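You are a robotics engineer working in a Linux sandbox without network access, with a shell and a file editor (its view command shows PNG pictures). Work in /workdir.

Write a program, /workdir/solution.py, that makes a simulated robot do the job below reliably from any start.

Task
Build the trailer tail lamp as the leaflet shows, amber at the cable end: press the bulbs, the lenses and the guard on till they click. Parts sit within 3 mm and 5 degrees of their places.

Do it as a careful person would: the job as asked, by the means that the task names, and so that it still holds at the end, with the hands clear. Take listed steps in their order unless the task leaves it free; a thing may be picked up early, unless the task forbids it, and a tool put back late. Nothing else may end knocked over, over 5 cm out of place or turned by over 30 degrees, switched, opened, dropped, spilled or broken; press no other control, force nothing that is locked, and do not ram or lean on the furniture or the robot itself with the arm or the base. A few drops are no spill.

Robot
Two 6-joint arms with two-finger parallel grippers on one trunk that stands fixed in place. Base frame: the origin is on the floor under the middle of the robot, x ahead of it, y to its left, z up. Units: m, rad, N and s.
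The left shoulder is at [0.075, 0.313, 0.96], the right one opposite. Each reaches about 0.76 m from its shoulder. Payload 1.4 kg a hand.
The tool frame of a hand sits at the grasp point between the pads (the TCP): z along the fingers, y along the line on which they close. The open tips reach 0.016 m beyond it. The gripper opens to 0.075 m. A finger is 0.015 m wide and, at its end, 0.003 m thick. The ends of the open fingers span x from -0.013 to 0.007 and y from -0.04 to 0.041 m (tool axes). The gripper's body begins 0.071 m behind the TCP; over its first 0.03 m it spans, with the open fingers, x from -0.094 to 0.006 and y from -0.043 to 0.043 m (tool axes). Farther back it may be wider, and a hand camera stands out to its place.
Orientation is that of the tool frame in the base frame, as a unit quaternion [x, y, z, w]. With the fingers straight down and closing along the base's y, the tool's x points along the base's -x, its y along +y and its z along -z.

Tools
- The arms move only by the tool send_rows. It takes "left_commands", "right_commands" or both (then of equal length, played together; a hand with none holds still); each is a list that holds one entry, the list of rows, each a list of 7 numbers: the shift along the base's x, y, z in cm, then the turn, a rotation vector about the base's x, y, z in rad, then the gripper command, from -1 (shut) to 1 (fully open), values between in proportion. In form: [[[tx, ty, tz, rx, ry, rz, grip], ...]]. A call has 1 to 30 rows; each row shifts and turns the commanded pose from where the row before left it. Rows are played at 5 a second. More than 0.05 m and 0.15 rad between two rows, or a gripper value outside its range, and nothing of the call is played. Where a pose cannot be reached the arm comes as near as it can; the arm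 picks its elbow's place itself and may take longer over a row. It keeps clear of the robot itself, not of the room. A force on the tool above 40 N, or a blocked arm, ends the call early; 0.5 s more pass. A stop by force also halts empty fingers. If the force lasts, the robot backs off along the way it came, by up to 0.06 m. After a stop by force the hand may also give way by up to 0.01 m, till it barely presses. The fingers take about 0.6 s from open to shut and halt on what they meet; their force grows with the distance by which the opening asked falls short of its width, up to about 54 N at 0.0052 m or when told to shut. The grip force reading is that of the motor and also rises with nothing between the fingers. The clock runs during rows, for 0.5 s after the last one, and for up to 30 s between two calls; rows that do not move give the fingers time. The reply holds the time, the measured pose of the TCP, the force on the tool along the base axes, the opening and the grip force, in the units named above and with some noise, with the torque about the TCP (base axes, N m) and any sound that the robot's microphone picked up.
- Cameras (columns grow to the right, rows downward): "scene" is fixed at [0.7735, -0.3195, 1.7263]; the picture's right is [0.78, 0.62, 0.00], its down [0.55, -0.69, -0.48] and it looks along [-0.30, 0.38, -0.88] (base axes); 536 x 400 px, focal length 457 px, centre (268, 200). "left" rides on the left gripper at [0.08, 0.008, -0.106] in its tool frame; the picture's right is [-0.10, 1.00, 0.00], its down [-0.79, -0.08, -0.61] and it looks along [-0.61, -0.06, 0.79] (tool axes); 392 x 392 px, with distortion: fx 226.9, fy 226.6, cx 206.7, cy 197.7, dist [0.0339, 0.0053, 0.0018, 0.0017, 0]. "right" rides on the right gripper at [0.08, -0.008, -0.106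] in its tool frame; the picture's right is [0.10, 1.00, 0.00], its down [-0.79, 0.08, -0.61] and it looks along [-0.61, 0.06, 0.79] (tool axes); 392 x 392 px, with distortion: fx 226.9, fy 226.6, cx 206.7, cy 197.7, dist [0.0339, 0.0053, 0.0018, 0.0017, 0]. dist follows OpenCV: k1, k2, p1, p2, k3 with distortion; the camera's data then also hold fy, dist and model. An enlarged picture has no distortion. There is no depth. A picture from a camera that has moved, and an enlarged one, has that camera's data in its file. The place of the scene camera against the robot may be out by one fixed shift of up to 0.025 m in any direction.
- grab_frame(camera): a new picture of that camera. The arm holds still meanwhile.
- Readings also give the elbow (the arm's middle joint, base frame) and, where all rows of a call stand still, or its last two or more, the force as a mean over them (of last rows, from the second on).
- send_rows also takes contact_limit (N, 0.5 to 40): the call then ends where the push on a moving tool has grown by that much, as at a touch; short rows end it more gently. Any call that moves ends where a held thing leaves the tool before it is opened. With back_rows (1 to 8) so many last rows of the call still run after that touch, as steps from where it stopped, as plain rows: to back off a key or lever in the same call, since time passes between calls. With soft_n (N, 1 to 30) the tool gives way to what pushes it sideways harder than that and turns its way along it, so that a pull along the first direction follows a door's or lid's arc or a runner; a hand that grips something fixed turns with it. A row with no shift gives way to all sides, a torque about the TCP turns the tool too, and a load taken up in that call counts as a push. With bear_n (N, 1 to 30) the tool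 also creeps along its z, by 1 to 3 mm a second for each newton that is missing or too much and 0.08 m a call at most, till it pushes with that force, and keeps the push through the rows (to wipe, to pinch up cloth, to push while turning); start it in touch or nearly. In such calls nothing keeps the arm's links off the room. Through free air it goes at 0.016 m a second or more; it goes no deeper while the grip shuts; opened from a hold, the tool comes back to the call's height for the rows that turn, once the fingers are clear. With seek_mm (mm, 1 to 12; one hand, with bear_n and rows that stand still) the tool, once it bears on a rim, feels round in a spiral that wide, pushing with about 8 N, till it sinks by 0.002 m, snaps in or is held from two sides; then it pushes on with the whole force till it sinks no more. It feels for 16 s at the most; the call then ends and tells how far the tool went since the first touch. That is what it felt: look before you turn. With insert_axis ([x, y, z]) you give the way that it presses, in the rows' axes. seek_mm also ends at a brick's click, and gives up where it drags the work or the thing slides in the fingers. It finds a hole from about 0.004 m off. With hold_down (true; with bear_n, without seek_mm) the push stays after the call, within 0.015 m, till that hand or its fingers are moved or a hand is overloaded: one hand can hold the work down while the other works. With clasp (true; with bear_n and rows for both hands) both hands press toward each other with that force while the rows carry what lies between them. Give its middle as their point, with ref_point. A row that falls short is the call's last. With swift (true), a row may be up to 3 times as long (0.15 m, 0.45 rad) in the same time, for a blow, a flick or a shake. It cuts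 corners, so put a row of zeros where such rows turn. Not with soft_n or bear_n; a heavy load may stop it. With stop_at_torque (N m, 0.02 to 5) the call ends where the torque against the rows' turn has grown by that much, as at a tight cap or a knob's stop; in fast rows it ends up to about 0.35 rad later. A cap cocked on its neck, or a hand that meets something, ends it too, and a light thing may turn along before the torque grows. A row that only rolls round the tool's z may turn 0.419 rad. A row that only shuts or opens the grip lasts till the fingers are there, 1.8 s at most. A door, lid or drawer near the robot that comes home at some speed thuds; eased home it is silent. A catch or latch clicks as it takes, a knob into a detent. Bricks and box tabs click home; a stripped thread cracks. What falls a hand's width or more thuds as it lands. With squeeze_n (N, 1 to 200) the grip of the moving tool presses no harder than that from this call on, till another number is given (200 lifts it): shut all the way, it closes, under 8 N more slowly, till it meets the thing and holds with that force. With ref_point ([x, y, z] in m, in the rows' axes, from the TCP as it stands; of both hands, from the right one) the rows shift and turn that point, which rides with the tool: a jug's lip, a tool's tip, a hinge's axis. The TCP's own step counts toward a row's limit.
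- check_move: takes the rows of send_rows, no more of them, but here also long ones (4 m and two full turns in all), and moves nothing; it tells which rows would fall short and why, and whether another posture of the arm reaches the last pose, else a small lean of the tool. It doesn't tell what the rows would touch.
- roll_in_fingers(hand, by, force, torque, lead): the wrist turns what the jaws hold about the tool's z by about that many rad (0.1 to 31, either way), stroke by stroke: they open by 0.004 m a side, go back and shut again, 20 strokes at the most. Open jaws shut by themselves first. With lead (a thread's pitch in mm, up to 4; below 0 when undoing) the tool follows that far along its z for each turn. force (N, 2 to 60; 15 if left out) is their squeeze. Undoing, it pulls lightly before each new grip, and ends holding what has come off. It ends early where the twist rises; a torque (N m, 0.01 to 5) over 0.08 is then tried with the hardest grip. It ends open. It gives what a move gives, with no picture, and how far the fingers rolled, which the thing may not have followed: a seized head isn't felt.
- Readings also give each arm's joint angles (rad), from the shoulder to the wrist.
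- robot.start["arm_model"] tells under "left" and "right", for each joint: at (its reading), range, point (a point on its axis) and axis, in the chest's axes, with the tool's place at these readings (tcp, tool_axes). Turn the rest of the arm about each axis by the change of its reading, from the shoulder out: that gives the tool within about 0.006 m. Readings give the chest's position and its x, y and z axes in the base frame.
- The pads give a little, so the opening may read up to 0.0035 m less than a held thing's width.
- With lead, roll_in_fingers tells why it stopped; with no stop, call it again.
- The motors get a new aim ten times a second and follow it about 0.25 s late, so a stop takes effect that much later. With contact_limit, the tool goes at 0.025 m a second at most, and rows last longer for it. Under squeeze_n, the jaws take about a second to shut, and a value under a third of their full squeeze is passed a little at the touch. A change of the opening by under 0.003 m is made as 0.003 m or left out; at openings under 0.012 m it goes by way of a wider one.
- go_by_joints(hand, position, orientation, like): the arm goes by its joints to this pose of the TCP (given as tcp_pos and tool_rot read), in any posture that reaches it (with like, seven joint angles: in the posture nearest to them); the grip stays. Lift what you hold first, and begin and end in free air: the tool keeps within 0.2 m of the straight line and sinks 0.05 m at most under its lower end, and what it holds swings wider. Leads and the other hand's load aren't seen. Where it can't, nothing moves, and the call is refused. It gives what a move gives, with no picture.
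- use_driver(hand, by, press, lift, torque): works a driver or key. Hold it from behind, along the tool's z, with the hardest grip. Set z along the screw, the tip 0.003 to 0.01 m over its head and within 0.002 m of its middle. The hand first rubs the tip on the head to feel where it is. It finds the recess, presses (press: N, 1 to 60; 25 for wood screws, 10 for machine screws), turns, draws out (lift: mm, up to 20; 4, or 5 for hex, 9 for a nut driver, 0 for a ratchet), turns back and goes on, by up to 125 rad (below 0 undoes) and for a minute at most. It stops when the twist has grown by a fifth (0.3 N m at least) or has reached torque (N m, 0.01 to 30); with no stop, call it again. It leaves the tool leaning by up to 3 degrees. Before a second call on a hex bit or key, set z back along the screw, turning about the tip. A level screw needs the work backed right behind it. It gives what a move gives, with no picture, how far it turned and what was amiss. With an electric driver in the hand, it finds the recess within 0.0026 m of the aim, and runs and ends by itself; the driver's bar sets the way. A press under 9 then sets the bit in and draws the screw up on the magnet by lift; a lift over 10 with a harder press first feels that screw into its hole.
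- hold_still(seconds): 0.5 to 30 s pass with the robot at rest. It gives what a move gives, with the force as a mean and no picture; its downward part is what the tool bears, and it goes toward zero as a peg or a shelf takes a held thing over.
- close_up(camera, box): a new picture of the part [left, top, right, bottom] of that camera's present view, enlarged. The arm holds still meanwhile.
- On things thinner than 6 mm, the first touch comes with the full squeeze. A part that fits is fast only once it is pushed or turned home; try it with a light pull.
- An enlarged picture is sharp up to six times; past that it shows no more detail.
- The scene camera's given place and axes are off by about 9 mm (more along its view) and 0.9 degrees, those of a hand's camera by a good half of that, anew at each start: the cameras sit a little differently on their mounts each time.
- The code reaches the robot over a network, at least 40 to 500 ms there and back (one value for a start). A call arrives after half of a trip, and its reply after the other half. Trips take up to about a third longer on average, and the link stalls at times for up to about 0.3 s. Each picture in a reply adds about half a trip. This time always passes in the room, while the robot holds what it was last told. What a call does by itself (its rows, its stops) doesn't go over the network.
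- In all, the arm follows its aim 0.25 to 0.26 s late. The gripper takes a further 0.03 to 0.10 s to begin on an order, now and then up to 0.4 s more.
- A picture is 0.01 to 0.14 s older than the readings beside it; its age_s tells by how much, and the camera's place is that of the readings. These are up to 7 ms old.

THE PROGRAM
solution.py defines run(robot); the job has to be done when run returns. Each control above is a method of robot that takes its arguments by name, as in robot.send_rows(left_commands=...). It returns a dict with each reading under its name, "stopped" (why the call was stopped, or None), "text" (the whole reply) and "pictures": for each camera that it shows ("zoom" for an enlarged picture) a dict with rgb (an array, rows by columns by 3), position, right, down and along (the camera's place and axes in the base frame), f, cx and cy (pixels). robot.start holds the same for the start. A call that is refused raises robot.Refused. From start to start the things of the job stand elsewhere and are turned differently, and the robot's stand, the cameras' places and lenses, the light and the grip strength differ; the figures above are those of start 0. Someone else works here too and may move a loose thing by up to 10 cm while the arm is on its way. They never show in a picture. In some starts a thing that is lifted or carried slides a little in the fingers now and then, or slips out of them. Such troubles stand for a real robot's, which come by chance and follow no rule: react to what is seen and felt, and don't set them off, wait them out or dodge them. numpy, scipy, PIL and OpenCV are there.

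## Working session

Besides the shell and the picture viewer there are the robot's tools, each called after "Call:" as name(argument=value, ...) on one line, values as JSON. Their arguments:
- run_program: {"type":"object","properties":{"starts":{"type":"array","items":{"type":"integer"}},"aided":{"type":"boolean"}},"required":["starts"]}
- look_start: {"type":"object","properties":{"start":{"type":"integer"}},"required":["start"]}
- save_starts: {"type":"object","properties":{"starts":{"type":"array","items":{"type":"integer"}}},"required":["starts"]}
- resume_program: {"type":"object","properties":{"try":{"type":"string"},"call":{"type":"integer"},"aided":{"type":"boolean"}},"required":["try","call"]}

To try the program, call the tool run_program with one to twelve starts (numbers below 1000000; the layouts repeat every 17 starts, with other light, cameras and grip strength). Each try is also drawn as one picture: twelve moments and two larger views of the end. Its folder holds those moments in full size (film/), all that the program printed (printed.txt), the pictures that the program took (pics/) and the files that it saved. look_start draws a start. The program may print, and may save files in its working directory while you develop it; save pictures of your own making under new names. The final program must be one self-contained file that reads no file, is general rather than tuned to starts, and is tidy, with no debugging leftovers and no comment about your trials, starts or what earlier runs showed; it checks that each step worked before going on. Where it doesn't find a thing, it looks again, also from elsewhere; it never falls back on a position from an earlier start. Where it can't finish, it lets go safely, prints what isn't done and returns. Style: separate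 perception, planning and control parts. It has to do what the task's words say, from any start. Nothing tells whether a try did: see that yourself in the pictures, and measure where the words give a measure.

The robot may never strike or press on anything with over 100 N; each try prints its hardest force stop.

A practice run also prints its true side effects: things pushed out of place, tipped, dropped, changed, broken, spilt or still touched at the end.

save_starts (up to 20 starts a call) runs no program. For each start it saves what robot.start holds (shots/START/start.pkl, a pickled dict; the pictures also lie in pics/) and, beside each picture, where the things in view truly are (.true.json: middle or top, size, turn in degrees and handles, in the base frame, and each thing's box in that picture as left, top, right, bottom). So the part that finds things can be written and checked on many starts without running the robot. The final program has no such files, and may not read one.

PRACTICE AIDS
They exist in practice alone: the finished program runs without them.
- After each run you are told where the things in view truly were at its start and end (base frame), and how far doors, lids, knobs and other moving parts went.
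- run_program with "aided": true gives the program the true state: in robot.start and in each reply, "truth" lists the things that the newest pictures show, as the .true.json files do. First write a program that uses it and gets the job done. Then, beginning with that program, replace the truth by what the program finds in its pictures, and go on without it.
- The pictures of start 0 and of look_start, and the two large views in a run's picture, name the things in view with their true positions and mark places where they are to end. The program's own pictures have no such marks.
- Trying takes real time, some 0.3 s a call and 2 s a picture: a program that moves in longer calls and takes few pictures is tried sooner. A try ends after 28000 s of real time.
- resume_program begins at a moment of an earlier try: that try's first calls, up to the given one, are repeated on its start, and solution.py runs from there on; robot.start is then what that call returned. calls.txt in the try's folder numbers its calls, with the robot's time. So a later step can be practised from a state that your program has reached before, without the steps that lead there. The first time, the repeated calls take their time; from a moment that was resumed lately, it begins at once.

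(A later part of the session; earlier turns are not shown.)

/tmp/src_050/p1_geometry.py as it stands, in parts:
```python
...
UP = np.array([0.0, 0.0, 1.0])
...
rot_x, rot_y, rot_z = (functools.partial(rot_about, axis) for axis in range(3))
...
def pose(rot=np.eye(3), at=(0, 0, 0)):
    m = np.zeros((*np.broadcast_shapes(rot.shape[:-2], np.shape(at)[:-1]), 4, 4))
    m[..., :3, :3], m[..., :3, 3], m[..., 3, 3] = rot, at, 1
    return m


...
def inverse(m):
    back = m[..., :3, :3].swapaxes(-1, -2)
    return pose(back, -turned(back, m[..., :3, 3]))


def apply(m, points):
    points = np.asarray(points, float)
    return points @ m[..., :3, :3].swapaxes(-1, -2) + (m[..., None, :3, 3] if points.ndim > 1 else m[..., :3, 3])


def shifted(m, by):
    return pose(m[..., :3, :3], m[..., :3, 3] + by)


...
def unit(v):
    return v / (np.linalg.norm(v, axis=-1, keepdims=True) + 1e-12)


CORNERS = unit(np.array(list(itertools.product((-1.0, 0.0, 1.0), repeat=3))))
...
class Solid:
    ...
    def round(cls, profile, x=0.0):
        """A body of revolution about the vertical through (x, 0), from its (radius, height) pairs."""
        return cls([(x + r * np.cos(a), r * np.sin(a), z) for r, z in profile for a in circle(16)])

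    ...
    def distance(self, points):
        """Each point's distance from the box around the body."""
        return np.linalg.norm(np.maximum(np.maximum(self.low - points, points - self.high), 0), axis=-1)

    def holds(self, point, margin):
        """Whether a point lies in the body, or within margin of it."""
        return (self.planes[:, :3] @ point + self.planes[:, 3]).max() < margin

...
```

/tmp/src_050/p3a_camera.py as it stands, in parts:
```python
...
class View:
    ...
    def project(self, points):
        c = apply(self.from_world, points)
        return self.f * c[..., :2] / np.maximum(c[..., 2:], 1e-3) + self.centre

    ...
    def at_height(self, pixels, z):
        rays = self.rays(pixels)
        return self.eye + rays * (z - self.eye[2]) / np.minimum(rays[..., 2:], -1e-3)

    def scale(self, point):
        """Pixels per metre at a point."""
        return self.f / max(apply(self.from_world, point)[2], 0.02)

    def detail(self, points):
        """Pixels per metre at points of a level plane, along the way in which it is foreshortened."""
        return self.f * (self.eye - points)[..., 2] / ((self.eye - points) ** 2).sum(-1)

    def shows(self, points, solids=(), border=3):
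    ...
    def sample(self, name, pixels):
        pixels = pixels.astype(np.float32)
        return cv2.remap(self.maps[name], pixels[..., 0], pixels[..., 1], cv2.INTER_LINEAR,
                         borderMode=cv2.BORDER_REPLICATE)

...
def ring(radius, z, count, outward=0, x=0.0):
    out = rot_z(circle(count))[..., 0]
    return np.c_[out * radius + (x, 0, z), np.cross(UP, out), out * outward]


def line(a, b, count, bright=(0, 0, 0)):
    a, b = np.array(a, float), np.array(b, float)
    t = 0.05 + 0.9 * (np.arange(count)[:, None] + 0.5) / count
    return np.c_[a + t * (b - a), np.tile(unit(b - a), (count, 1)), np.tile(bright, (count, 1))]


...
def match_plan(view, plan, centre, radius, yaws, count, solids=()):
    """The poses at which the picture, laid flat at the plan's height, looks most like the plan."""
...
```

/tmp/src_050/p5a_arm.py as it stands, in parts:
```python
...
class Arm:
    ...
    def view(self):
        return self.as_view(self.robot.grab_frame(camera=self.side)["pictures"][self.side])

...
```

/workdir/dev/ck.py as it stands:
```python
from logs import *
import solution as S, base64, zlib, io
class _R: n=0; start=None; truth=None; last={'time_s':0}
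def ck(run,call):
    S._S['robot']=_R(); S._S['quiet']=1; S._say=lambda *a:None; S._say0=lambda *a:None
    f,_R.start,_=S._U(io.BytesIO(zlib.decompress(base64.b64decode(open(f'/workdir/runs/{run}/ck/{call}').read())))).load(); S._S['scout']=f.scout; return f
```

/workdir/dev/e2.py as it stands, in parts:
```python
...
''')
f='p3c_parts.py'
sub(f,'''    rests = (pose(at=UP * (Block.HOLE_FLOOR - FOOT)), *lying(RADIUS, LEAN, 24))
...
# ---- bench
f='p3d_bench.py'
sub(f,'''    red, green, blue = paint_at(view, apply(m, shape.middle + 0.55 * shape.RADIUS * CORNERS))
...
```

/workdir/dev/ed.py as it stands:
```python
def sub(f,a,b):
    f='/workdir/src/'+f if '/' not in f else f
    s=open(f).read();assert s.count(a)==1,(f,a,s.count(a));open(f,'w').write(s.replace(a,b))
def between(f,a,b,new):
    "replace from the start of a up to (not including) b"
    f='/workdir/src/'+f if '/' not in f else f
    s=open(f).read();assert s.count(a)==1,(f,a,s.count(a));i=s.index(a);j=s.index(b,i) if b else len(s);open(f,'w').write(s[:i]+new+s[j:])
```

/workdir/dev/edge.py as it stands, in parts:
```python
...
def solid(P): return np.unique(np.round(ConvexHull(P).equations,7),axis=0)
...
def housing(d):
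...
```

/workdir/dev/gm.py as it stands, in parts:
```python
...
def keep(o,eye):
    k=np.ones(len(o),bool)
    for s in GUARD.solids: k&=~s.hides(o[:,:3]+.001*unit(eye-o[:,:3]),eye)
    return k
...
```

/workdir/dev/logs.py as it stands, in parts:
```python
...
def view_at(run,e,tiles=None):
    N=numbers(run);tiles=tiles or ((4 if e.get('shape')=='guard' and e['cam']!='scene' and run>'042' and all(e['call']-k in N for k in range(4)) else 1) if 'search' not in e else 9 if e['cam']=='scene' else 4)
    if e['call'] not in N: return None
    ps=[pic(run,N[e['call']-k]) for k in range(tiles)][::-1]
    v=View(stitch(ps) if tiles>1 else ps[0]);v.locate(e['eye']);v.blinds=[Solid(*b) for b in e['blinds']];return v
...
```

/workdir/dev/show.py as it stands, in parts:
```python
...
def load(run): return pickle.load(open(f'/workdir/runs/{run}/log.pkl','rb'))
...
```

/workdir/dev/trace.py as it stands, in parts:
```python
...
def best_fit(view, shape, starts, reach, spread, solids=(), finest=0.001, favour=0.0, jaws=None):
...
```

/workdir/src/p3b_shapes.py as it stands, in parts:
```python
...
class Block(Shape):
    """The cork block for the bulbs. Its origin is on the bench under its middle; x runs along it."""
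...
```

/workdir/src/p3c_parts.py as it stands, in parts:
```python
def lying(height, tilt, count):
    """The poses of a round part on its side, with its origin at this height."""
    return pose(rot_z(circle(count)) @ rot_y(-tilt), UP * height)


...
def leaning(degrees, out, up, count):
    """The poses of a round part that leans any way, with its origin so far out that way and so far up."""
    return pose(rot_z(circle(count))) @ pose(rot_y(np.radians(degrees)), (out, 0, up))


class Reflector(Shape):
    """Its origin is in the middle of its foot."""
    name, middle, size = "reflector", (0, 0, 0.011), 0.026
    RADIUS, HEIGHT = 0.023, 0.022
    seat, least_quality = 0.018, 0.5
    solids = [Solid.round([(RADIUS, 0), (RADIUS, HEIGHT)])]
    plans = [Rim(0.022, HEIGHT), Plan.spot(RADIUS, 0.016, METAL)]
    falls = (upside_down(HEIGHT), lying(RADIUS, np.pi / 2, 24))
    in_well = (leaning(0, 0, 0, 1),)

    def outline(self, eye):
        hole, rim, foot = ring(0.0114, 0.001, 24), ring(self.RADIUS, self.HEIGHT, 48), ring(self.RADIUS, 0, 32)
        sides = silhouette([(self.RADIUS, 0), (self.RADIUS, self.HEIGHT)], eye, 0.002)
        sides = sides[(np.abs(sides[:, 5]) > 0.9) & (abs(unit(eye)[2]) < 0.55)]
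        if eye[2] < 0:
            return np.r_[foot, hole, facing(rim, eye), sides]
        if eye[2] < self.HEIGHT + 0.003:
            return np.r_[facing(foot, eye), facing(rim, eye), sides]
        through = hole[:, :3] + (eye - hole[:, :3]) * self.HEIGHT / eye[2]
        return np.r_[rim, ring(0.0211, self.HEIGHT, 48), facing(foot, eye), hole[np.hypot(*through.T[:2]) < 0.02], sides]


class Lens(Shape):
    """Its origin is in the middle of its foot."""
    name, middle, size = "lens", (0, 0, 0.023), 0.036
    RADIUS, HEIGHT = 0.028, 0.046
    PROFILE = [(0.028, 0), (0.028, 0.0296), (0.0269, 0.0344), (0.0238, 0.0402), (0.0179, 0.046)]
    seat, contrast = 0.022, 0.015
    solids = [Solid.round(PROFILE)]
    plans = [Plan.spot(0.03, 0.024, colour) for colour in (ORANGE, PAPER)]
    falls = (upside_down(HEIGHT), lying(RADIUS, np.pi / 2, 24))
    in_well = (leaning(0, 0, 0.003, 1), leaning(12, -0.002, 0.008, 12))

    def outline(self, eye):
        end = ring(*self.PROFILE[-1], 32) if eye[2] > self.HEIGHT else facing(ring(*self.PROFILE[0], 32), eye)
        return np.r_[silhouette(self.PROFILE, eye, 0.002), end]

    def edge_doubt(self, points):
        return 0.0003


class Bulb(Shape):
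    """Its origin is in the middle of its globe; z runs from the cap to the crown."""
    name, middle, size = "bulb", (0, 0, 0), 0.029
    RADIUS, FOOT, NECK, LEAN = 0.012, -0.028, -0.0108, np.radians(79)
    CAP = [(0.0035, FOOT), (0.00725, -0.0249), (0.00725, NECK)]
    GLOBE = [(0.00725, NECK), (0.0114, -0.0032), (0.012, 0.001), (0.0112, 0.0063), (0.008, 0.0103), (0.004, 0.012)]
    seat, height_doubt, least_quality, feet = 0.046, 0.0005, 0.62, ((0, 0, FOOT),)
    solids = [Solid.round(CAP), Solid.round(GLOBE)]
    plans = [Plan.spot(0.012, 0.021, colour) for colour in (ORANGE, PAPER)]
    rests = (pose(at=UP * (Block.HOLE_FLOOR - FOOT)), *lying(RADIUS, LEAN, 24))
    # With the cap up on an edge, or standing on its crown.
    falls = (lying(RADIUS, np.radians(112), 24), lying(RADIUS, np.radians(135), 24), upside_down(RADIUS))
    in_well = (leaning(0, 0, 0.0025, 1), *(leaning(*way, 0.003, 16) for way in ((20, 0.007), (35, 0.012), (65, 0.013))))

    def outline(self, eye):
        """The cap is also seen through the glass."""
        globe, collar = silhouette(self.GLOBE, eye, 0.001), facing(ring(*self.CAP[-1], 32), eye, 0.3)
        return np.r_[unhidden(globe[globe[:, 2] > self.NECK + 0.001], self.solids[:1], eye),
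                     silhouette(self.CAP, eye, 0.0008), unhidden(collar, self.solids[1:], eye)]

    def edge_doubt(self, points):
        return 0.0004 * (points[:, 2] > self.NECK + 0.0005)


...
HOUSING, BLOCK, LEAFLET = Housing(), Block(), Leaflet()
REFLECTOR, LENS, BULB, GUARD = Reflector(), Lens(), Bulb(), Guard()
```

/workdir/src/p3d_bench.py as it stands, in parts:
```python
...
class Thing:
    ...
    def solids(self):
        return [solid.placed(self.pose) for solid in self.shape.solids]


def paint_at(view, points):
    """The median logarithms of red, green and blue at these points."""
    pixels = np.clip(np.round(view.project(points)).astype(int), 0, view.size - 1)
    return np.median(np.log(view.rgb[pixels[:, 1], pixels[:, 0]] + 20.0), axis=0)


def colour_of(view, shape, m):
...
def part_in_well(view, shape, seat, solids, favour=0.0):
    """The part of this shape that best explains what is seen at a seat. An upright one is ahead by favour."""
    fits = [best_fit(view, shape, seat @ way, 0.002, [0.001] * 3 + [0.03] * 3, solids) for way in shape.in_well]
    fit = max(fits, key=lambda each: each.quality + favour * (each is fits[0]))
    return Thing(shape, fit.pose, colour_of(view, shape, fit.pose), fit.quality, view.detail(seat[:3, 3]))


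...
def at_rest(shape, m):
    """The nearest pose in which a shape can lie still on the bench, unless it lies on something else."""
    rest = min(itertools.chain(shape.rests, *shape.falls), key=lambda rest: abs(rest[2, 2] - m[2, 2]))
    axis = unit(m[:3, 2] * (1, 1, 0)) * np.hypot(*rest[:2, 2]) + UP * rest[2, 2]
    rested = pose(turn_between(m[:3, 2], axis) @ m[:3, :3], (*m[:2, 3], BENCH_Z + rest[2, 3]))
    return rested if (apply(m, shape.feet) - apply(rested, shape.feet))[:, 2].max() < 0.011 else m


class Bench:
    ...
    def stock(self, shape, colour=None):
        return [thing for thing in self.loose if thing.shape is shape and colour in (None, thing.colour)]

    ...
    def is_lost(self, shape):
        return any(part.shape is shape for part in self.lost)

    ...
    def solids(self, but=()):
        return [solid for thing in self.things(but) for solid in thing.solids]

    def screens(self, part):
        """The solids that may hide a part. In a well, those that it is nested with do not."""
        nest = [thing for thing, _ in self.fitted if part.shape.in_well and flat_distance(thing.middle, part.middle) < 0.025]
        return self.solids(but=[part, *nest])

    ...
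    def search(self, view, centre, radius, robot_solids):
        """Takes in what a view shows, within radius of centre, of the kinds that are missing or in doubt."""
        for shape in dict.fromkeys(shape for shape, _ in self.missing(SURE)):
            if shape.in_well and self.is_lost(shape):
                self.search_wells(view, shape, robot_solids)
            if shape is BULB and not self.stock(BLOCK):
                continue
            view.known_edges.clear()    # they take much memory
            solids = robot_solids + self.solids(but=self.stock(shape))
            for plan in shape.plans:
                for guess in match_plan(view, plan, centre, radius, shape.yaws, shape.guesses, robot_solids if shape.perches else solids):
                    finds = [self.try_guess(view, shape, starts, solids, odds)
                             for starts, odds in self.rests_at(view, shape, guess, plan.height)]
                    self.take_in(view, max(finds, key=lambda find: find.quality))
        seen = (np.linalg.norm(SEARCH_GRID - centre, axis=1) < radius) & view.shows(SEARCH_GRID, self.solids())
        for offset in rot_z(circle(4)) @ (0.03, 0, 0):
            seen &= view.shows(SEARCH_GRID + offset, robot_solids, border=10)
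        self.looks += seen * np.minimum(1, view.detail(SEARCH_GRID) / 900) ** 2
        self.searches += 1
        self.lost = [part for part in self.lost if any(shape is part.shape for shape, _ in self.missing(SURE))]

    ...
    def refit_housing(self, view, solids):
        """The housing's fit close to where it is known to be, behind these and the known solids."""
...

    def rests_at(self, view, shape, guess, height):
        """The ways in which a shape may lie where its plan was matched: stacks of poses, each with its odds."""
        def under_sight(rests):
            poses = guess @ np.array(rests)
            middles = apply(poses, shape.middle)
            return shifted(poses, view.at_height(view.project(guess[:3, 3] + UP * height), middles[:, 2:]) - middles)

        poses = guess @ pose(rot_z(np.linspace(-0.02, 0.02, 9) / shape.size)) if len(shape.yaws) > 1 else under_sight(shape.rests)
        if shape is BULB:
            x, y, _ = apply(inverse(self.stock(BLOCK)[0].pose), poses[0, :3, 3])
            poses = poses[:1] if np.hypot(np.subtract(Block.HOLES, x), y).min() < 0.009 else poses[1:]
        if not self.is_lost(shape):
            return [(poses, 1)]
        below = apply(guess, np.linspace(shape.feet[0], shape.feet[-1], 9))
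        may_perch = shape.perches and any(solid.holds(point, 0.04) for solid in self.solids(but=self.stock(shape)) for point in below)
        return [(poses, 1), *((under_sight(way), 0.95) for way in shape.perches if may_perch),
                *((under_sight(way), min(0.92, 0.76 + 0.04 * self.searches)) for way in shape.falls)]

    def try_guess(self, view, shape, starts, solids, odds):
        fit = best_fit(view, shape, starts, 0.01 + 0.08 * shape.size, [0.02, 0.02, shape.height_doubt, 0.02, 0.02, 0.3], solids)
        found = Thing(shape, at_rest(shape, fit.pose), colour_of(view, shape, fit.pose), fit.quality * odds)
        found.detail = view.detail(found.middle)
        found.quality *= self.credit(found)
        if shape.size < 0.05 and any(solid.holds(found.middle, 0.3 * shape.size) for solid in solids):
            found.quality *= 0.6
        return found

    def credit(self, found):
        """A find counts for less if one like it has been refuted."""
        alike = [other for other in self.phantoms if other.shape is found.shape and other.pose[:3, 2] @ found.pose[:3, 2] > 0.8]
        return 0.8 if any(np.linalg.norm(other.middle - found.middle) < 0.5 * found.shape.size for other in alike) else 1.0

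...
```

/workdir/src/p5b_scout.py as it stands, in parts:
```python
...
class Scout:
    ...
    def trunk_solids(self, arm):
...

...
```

View /workdir/v/a.png

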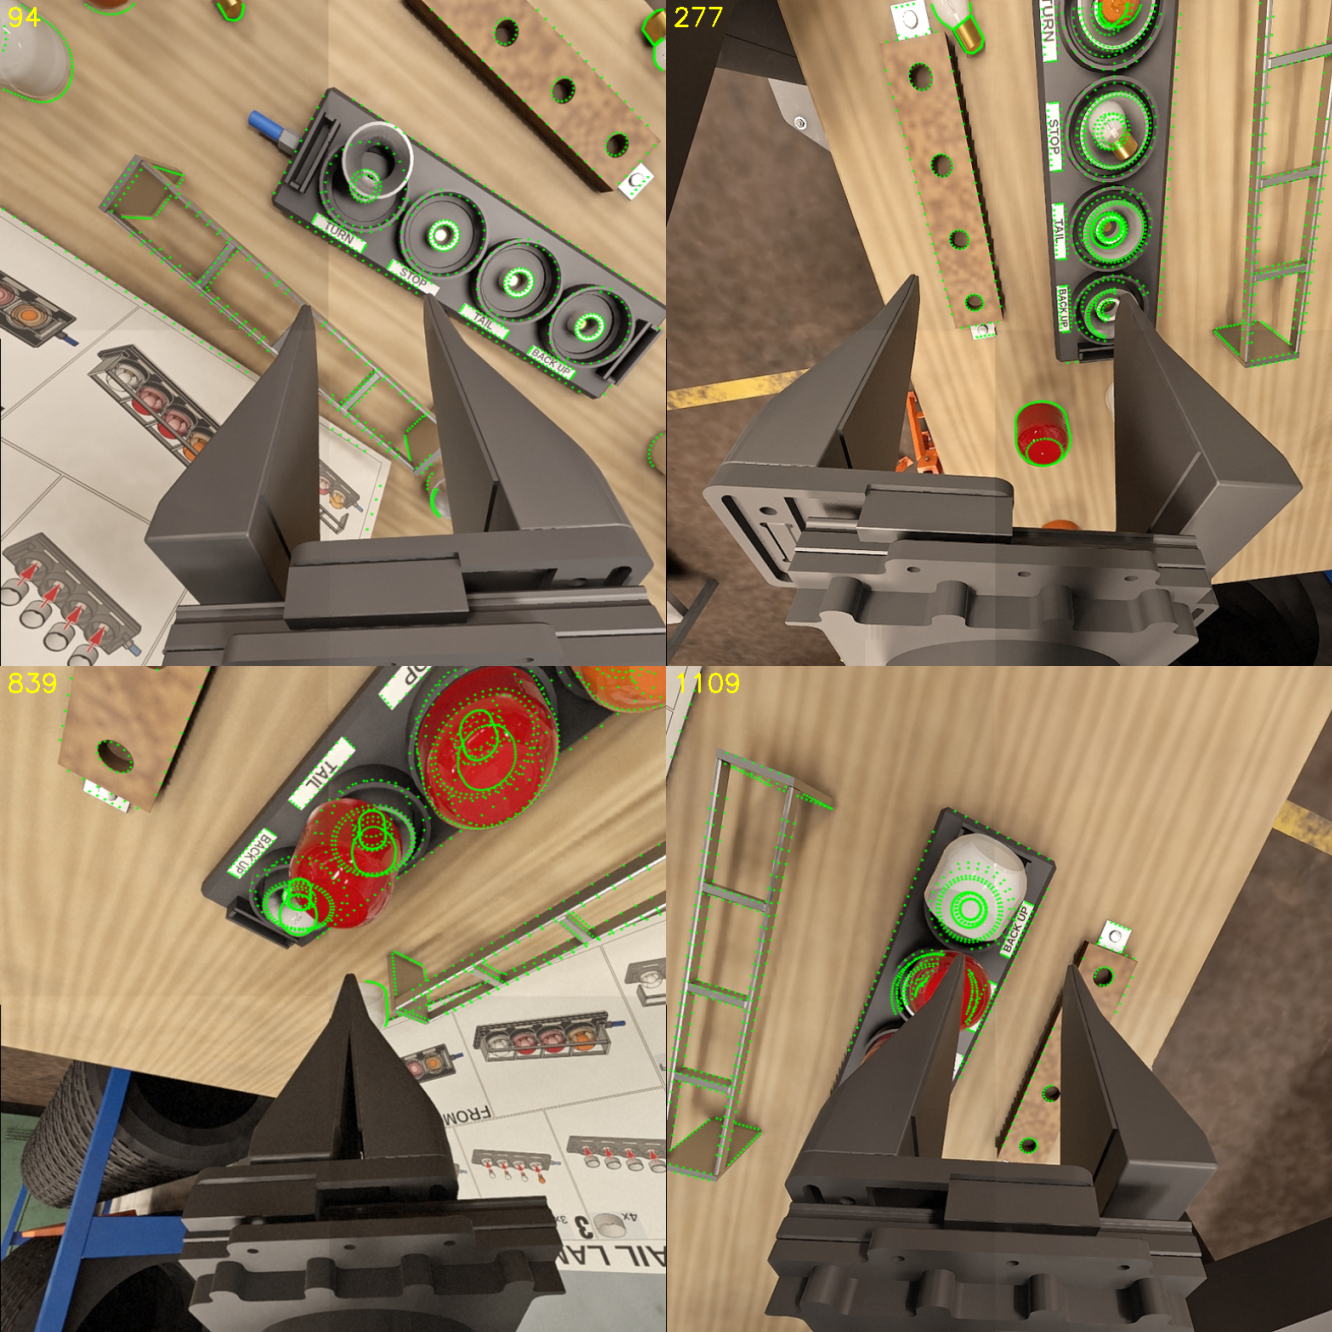

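```bash
cd /workdir/dev && export OMP_NUM_THREADS=1 && cat > e.py <<'EOF'
from ed import *
sub('p3c_parts.py', '''class Reflector(Shape):''', '''def tumbled(middle, heights):
    """For each height of its middle, the poses of a round part that is any way up."""
    turns = np.concatenate([leaning(lean, 0, 0, 1 + int(19 * np.sin(np.radians(lean)))) for lean in range(0, 181, 18)])
    return [pose(at=UP * height) @ turns @ pose(at=np.negative(middle)) for height in heights]


class Reflector(Shape):''')
sub('p3c_parts.py', '''    in_well = (leaning(0, 0, 0, 1),)
''', '''    in_well, perches = (leaning(0, 0, 0, 1),), tumbled(middle, (0.028, 0.048))
''')
sub('p3c_parts.py', '''    in_well = (leaning(0, 0, 0.003, 1), leaning(12, -0.002, 0.008, 12))
''', '''    in_well, perches = (leaning(0, 0, 0.003, 1),), tumbled(middle, (0.04, 0.064))
''')
sub('p3c_parts.py', '''    in_well = (leaning(0, 0, 0.0025, 1), *(leaning(*way, 0.003, 16) for way in ((20, 0.007), (35, 0.012), (65, 0.013))))
''', '''    in_well = (leaning(0, 0, 0.0025, 1), leaning(20, 0.007, 0.003, 16), leaning(38, 0.012, 0.003, 16),
               leaning(62, 0.012, 0.002, 24), leaning(80, 0.008, -0.001, 24), leaning(105, 0.003, -0.002, 24))
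    perches = (lying(RADIUS + 0.019, LEAN, 24), lying(RADIUS + 0.019, np.radians(112), 24))
''')
between('p3d_bench.py', '    def rests_at', '    def credit', '''    def rests_at(self, view, shape, guess, height):
        """The ways in which a shape may lie where its plan was matched: stacks of poses, with their odds and leeway."""
        def under_sight(rests):
            poses = guess @ np.array(rests)
            middles = apply(poses, shape.middle)
            return shifted(poses, view.at_height(view.project(guess[:3, 3] + UP * height), middles[:, 2:]) - middles)

        def is_propped(m):
            below = apply(m, np.linspace(shape.feet[0], shape.feet[-1], 9))
            return any((solid.distance(below) < 0.035).any() for solid in self.solids(but=self.stock(shape) + self.stock(LEAFLET)))

        poses = guess @ pose(rot_z(np.linspace(-0.02, 0.02, 9) / shape.size)) if len(shape.yaws) > 1 else under_sight(shape.rests)
        if shape is BULB:
            x, y, _ = apply(inverse(self.stock(BLOCK)[0].pose), poses[0, :3, 3])
            poses = poses[:1] if np.hypot(np.subtract(Block.HOLES, x), y).min() < 0.009 else poses[1:]
        leeway = (shape.height_doubt, 0.02, 0.02)
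        if not self.is_lost(shape):
            return [(poses, 1, leeway)]
        return [(poses, 1, leeway), *((under_sight(way), min(0.92, 0.76 + 0.04 * self.searches), leeway) for way in shape.falls),
                *((way, 0.95, leeway if shape is GUARD else (0.008, 0.15, 0.15)) for way in map(under_sight, shape.perches) if is_propped(way[0]))]

    def try_guess(self, view, shape, solids, starts, odds, leeway):
        fit = best_fit(view, shape, starts, 0.01 + 0.08 * shape.size, [0.02, 0.02, *leeway, 0.3], solids)
        found = Thing(shape, at_rest(shape, fit.pose), colour_of(view, shape, fit.pose), fit.quality * odds)
        found.detail = view.detail(found.middle)
        found.quality *= self.credit(found)
        if shape.size < 0.05 and any(solid.holds(found.middle, 0.3 * shape.size * (found.pose is not fit.pose)) for solid in solids):
            found.quality *= 0.6
        return found

''')
sub('p3d_bench.py', '''                    finds = [self.try_guess(view, shape, starts, solids, odds)
                             for starts, odds in self.rests_at(view, shape, guess, plan.height)]
''', '''                    finds = [self.try_guess(view, shape, solids, *way) for way in self.rests_at(view, shape, guess, plan.height)]
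''')
sub('p3d_bench.py', '''            for plan in shape.plans:
                for guess in match_plan(view, plan, centre, radius, shape.yaws, shape.guesses, robot_solids if shape.perches else solids):
''', '''            for plan in shape.plans:
                hiding = robot_solids if shape is GUARD or self.is_lost(shape) else solids
                for guess in match_plan(view, plan, centre, radius, shape.yaws, shape.guesses, hiding):
''')
EOF
python3 e.py; cd ..; ./build.sh; cd dev; cat > pf.py <<'EOF'
"pf.py run:ck:from:to ... : replay the searches after a loss; list all finds of the lost shape near/above threshold"
from ck import *
import time
for arg in sys.argv[1:]:
    run,c0,n=arg.split(':');c0=int(c0)
    c=min(int(x) for x in os.listdir(f'/workdir/runs/{run}/ck') if int(x)>=c0)
    print('==',arg)
    for e in [e for e in load(run) if 'search' in e and e['call']>=c0][:int(n)]:
        f=ck(run,c);b=f.bench;v=view_at(run,e);shape=b.lost[-1].shape
        if shape is BULB and not b.stock(BLOCK): b.loose+=[Thing(BLOCK,m,'',0.9) for x in load(run) if x['call']<c0 for n_,m in x['things'] if n_=='block'][-1:]
        finds=[];b.take_in=lambda view,x:finds.append(x);t=time.time()
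        b.search(v,e['search'],0.62 if e['cam']=='scene' else 0.35,f.scout.trunk_solids(f.scout.arms['left']))
        finds=[x for x in finds if x.shape is shape and not any(np.linalg.norm(np.cross(k.middle-x.middle,unit(x.middle-v.eye)))<0.7*shape.size for k in b.stock(shape))]
        finds.sort(key=lambda x:-x.quality);keep=[]
        for x in finds:
            if not any(np.linalg.norm(np.cross(k.middle-x.middle,unit(x.middle-v.eye)))<0.7*shape.size for k in keep): keep.append(x)
        print(e['call'],'%.0fs'%(time.time()-t),' | '.join('%.2f%s %s %d°'%(x.quality,x.colour[:1],(apply(inverse(b.housing.pose),x.middle)*1000).round().astype(int),np.degrees(np.arccos(np.clip(x.pose[2,2],-1,1)))) for x in keep[:3]))
EOF
python3 pf.py 055_start117:87:4 055_start114:268:4 055_start116:830:4 055_start116:1103:4
```

```text
2590 solution.py
== 055_start117:87:4
94 31s 0.74 [-102   17   46] 13° | 0.66 [-165 -110   23] 89° | 0.64 [ -19 -132   48] 101°
99 30s 0.77 [-102   15   46] 7° | 0.67 [-28   4  46] 147° | 0.64 [34  4 43] 149°
105 32s 0.78 [-102   16   45] 6° | 0.67 [-29  -2  42] 146° | 0.64 [36 -5 51] 141°
113 26s 0.69 [-429   94   51] 31° | 0.67 [-272  142   51] 19° | 0.64 [-334   42   50] 33°
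== 055_start114:268:4
277 3s 0.62c [30 -7 48] 21° | 0.54c [-40  -8  45] 79° | 0.35c [90 -3 48] 39°
285 3s 0.55c [-41  -5  46] 79° | 0.18c [22  2 50] 37° | 0.00c [102   0  49] 0°
291 3s 0.53c [-42  -6  45] 81° | 0.49c [22 10 48] 34° | 0.00c [100   0  48] 0°
297 4s 0.65c [36  3 54] 18° | 0.61c [101   4  56] 18° | 0.47c [-45 -10  51] 63°
== 055_start116:830:4
839 16s 0.80r [49 -9 58] 17° | 0.47c [-49 206  44] 136° | 0.47c [70 95 74] 32°
847 23s 0.73r [ 46 -10  60] 127° | 0.64c [110 -21  60] 51° | 0.56c [ 47 177  74] 33°
855 29s 0.80r [ 46 -10  60] 14° | 0.60c [-54 133  65] 39° | 0.57c [-106  207   68] 39°
860 17s 0.67r [ 62 -13  38] 164° | 0.47c [141 157  23] 0° | 0.46r [-38   0  23] 179°
== 055_start116:1103:4
1109 13s 0.69c [121  -1  69] 126° | 0.64c [  23 -114   63] 75° | 0.63c [ -20 -116   64] 75°
1117 24s 0.80c [122  -2  69] 67° | 0.57c [100 126  60] 123° | 0.56c [ -57 -228   28] 89°
1125 2s 0.47c [618  51  28] 90° | 0.42c [607  -1  28] 90° | 0.35c [560 312  28] 89°
1133 12s 0.62c [-56 128  61] 113° | 0.59c [ 99 162  28] 89° | 0.54c [-92 177  62] 127°
```

```bash
cd /workdir/dev && export OMP_NUM_THREADS=1 && cat > bw.py <<'EOF'
from ck import *
rows=[]
for arg in sys.argv[1:]:
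    run,c0,c1,well=arg.split(':');c0=int(c0)
    c=min(int(x) for x in os.listdir(f'/workdir/runs/{run}/ck') if int(x)>=c0)
    f=ck(run,c);b=f.bench;line=[]
    for e in [e for e in load(run) if 'search' in e and c0<=e['call']<=int(c1)][:12]:
        v=view_at(run,e);h=b.refit_housing(v,[])
        if h.support<0.6: continue
        for k,x in enumerate(HOUSING.WELLS):
            if k<sum(p.shape is BULB for p,_ in b.fitted): continue
            seat=h.pose@pose(at=(x,0,BULB.seat));p=part_in_well(v,BULB,seat,b.screens(Thing(BULB,seat)))
            if p.quality<0.35: continue
            rb=lambda pts:(lambda c:c[0]-c[2])(paint_at(v,pts))
            cap=rb(apply(p.pose,0.003*CORNERS+(BULB.NECK-0.004)*UP)); cap2=rb(apply(p.pose,0.003*CORNERS+(BULB.NECK-0.008)*UP)); ref=rb(apply(seat,ring(0.03,-0.012,16)[:,:3]))
            if k==int(well): line.append('q%.2f %d° %.2f %.2f'%(p.quality,np.degrees(np.arccos(min(1,p.pose[2,2]))),cap-ref,cap2-ref))
            else: rows.append((p.quality,cap-ref,cap2-ref,ref))
    print(arg,' | '.join(line))
a=np.array(rows);print(len(a));print(np.percentile(a,(0,50,90,97,100),axis=0).round(2))
EOF
python3 bw.py 055_start114:268:412:1 055_start116:379:420:0 055_start116:484:520:1 055_start112:348:380:1 055_start116:553:600:9 050_start113:209:400:9 052_start114:204:461:9
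```

```text
055_start114:268:412:1 q0.67 79° 0.14 0.91 | q0.60 79° 0.79 0.92 | q0.57 81° 0.80 0.92 | q0.59 63° 0.26 0.32 | q0.68 80° 0.70 0.69 | q0.76 78° 0.88 0.86 | q0.68 79° 0.79 0.78 | q0.54 80° 0.36 0.94
055_start116:379:420:0 q0.68 39° 1.19 0.86 | q0.70 78° 0.83 0.84 | q0.66 62° 0.86 0.79 | q0.66 39° 0.83 0.79 | q0.72 40° 0.86 0.74
055_start116:484:520:1 q0.72 1° 0.13 0.21 | q0.78 1° 0.17 0.16 | q0.62 1° 0.35 0.95 | q0.41 37° 0.26 0.26
055_start112:348:380:1 q0.63 40° 0.19 0.41
055_start116:553:600:9 
050_start113:209:400:9 
052_start114:204:461:9 
126
[[ 0.43 -0.08 -0.08  0.08]
 [ 0.71  0.23  0.17  0.19]
 [ 0.81  1.09  0.81  0.24]
 [ 0.85  1.42  1.42  0.31]
 [ 0.92  1.51  1.53  0.46]]
```

```bash
cd /workdir/dev && export OMP_NUM_THREADS=1 && cat > bw2.py <<'EOF'
from ck import *
rows=[]
for arg in sys.argv[1:]:
    run,c0,c1,well=arg.split(':');c0=int(c0)
    c=min(int(x) for x in os.listdir(f'/workdir/runs/{run}/ck') if int(x)>=c0)
    f=ck(run,c);b=f.bench;line=[]
    for e in [e for e in load(run) if 'search' in e and c0<=e['call']<=int(c1)][:14]:
        v=view_at(run,e);h=b.refit_housing(v,[])
        if h.support<0.6: continue
        p=apply(h.pose,(HOUSING.WELLS[int(well)],0,0.042))
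        if not v.shows(p+0.012*CORNERS).all(): continue
        k=200/(0.075*v.scale(p));u=v.project(p)
        line.append(cv2.warpAffine(v.rgb[...,::-1].astype(np.uint8),np.array([[k,0,100-k*u[0]],[0,k,100-k*u[1]]]),(200,200),flags=cv2.INTER_CUBIC))
    rows.append(np.hstack((line+[np.zeros((200,200,3),np.uint8)]*6)[:6]))
cv2.imwrite('/workdir/v/a.png',np.vstack(rows))
EOF
python3 bw2.py 055_start114:268:412:1 055_start114:268:412:2 055_start116:484:520:1 055_start112:348:380:1 050_start113:209:400:1
```

```text
(no output)
```

View /workdir/v/a.png

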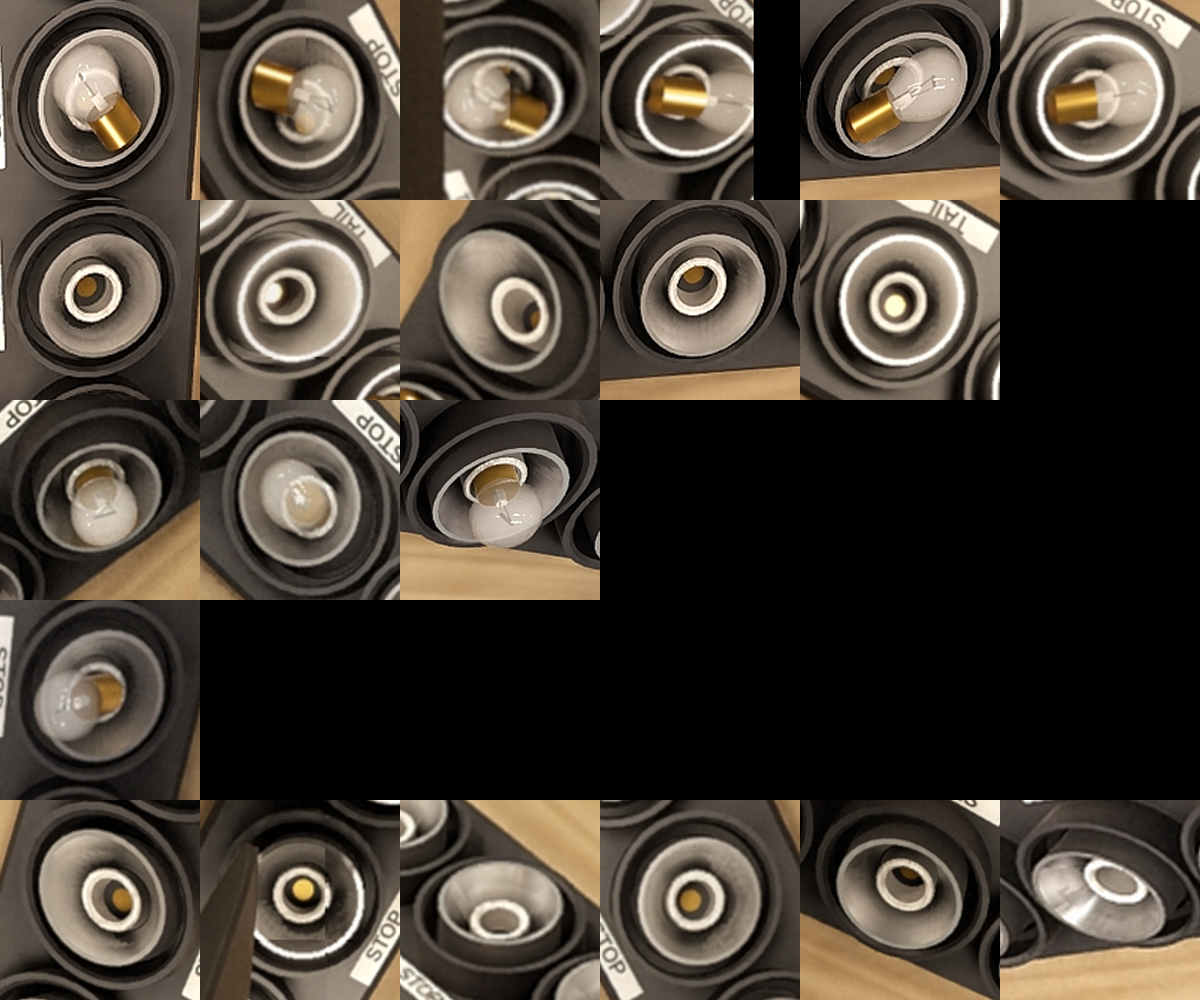

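```bash
cd /workdir/dev && export OMP_NUM_THREADS=1 && sed -n '/^class View/,/def edges/p' ../src/p3a_camera.py && cat > bw.py <<'EOF'
from ck import *
rows=[]
def feats(v,seat):
    def at(r): return v.sample('grey',v.project(apply(seat,ring(r,HOUSING.SOCKET_TOP-BULB.seat,24)[:,:3]))[None]).ravel()
    best=None
    for dx in (-.0008,0,.0008):
      for dy in (-.0008,0,.0008):
        s=seat;seat=s@pose(at=(dx,dy,0));top,ins,out=at(0.0095),at(0.0062),at(0.013);seat=s
        f=(np.percentile(top,8)-np.percentile(top,85),np.percentile(top-ins,8),np.percentile(top-out,8),np.percentile(top-(ins+out)/2,8),np.percentile(top-(ins+out)/2,8)/np.percentile(top-(ins+out)/2,80))
        if best is None or f[3]>best[3]: best=f
    return np.array(best)
for arg in sys.argv[1:]:
    run,c0,c1,well=arg.split(':');c0=int(c0)
    c=min(int(x) for x in os.listdir(f'/workdir/runs/{run}/ck') if int(x)>=c0)
    f=ck(run,c);b=f.bench;line=[]
    for e in [e for e in load(run) if 'search' in e and c0<=e['call']<=int(c1)][:12]:
        v=view_at(run,e);h=b.refit_housing(v,[])
        if h.support<0.6: continue
        for k,x in enumerate(HOUSING.WELLS):
            if k<sum(p.shape is BULB for p,_ in b.fitted): continue
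            seat=h.pose@pose(at=(x,0,BULB.seat))
            if not v.shows(apply(seat,ring(0.011,-0.014,8)[:,:3]),[s for s in b.screens(Thing(BULB,seat)) if not s.holds(apply(seat,(0,0,-0.014)),0.001)]).all() or unit(v.eye-seat[:3,3])[2]<0.72: continue
            if k==int(well): line.append(str(feats(v,seat).round(2)))
            else: rows.append(feats(v,seat))
    print(arg,' '.join(line))
a=np.array(rows);print(len(a));print(np.percentile(a,(0,3,10,50,100),axis=0).round(2))
EOF
python3 bw.py 055_start114:268:412:1 055_start116:379:420:0 055_start116:484:520:1 055_start112:348:380:1 055_start116:553:600:9 050_start113:209:400:9 052_start114:204:461:9
```

```text
class View:
    """An undistorted picture, with its camera's pose and the bodies of the hand that stand in it."""

    def __init__(self, picture, arm=None, q=None, blinds=()):
        self.given, self.arm, self.q, self.blinds = given_pose(picture), arm, q, blinds
        self.f = picture["f"]
        self.centre = np.array([picture["cx"], picture["cy"]]) - 0.5
        self.rgb = np.ascontiguousarray(picture["rgb"], np.uint8)
        self.size = np.array(self.rgb.shape[1::-1])
        if picture.get("dist") is not None:
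            lens = np.array([[self.f, 0, self.centre[0]], [0, picture["fy"], self.centre[1]], [0, 0, 1]])
            ideal = np.array([[self.f, 0, self.centre[0]], [0, self.f, self.centre[1]], [0, 0, 1]])
            maps = cv2.initUndistortRectifyMap(lens, np.array(picture["dist"], float), None, ideal,
                                               tuple(map(int, self.size)), cv2.CV_32FC1)
            self.rgb = cv2.remap(self.rgb, *maps, cv2.INTER_CUBIC, borderMode=cv2.BORDER_REPLICATE)
        light = np.log(self.rgb.astype(np.float32) + 20)
        self.maps = {"grey": np.sqrt(self.rgb.astype(np.float32) / 255).mean(2), "colour": light @ HUE_AXES}
        self.known_edges = {}
        self.locate(self.given if arm is None else arm.camera(q))

    def locate(self, camera):
        self.pose, self.from_world, self.eye = camera, inverse(camera), camera[:3, 3]

    def project(self, points):
        c = apply(self.from_world, points)
        return self.f * c[..., :2] / np.maximum(c[..., 2:], 1e-3) + self.centre

    def rays(self, pixels):
        flat = (np.asarray(pixels, float) - self.centre) / self.f
        return unit(np.concatenate([flat, np.ones_like(flat[..., :1])], -1)) @ self.pose[:3, :3].T

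    def at_height(self, pixels, z):
        rays = self.rays(pixels)
        return self.eye + rays * (z - self.eye[2]) / np.minimum(rays[..., 2:], -1e-3)

    def scale(self, point):
        """Pixels per metre at a point."""
        return self.f / max(apply(self.from_world, point)[2], 0.02)

    def detail(self, points):
        """Pixels per metre at points of a level plane, along the way in which it is foreshortened."""
        return self.f * (self.eye - points)[..., 2] / ((self.eye - points) ** 2).sum(-1)

    def shows(self, points, solids=(), border=3):
        pixels, local = self.project(points), apply(self.from_world, points)
        seen = ((pixels > border) & (pixels < self.size - 1 - border)).all(1) & (local[:, 2] > 0.02)
        for solid in self.blinds:
            seen[seen] = ~solid.hides(local[seen], np.zeros(3))
        for solid in solids:
            seen[seen] = ~solid.hides(points[seen], self.eye)
        return seen

    def sample(self, name, pixels):
        pixels = pixels.astype(np.float32)
        return cv2.remap(self.maps[name], pixels[..., 0], pixels[..., 1], cv2.INTER_LINEAR,
                         borderMode=cv2.BORDER_REPLICATE)

    def edges(self, name, shrink, contrast):
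055_start114:268:412:1 [-0.37 -0.16  0.02 -0.06 -0.27] [-0.4  -0.15 -0.02 -0.03 -0.15] [-0.41 -0.02 -0.01  0.01  0.06] [-0.38 -0.27 -0.1  -0.1  -0.31] [-0.4   0.   -0.04 -0.   -0.01] [-0.33 -0.08 -0.03 -0.02 -0.06] [-0.37 -0.06  0.03  0.    0.01]
055_start116:379:420:0 [-0.37  0.03 -0.02  0.02  0.05] [-0.27 -0.06 -0.05 -0.03 -0.1 ] [-0.37 -0.15  0.07 -0.04 -0.12] [-0.41 -0.06  0.01 -0.01 -0.04]
055_start116:484:520:1 [-0.28 -0.01 -0.02  0.02  0.06] [-0.11 -0.01  0.05  0.04  0.19]
055_start112:348:380:1 [-0.2  -0.04 -0.03 -0.   -0.  ]
055_start116:553:600:9 
050_start113:209:400:9 
052_start114:204:461:9 
81
[[-0.4  -0.2  -0.   -0.06 -0.55]
 [-0.23 -0.1   0.02 -0.01 -0.05]
 [-0.15 -0.03  0.08  0.06  0.27]
 [-0.06  0.25  0.37  0.35  0.68]
 [-0.01  0.59  0.57  0.58  0.87]]
```

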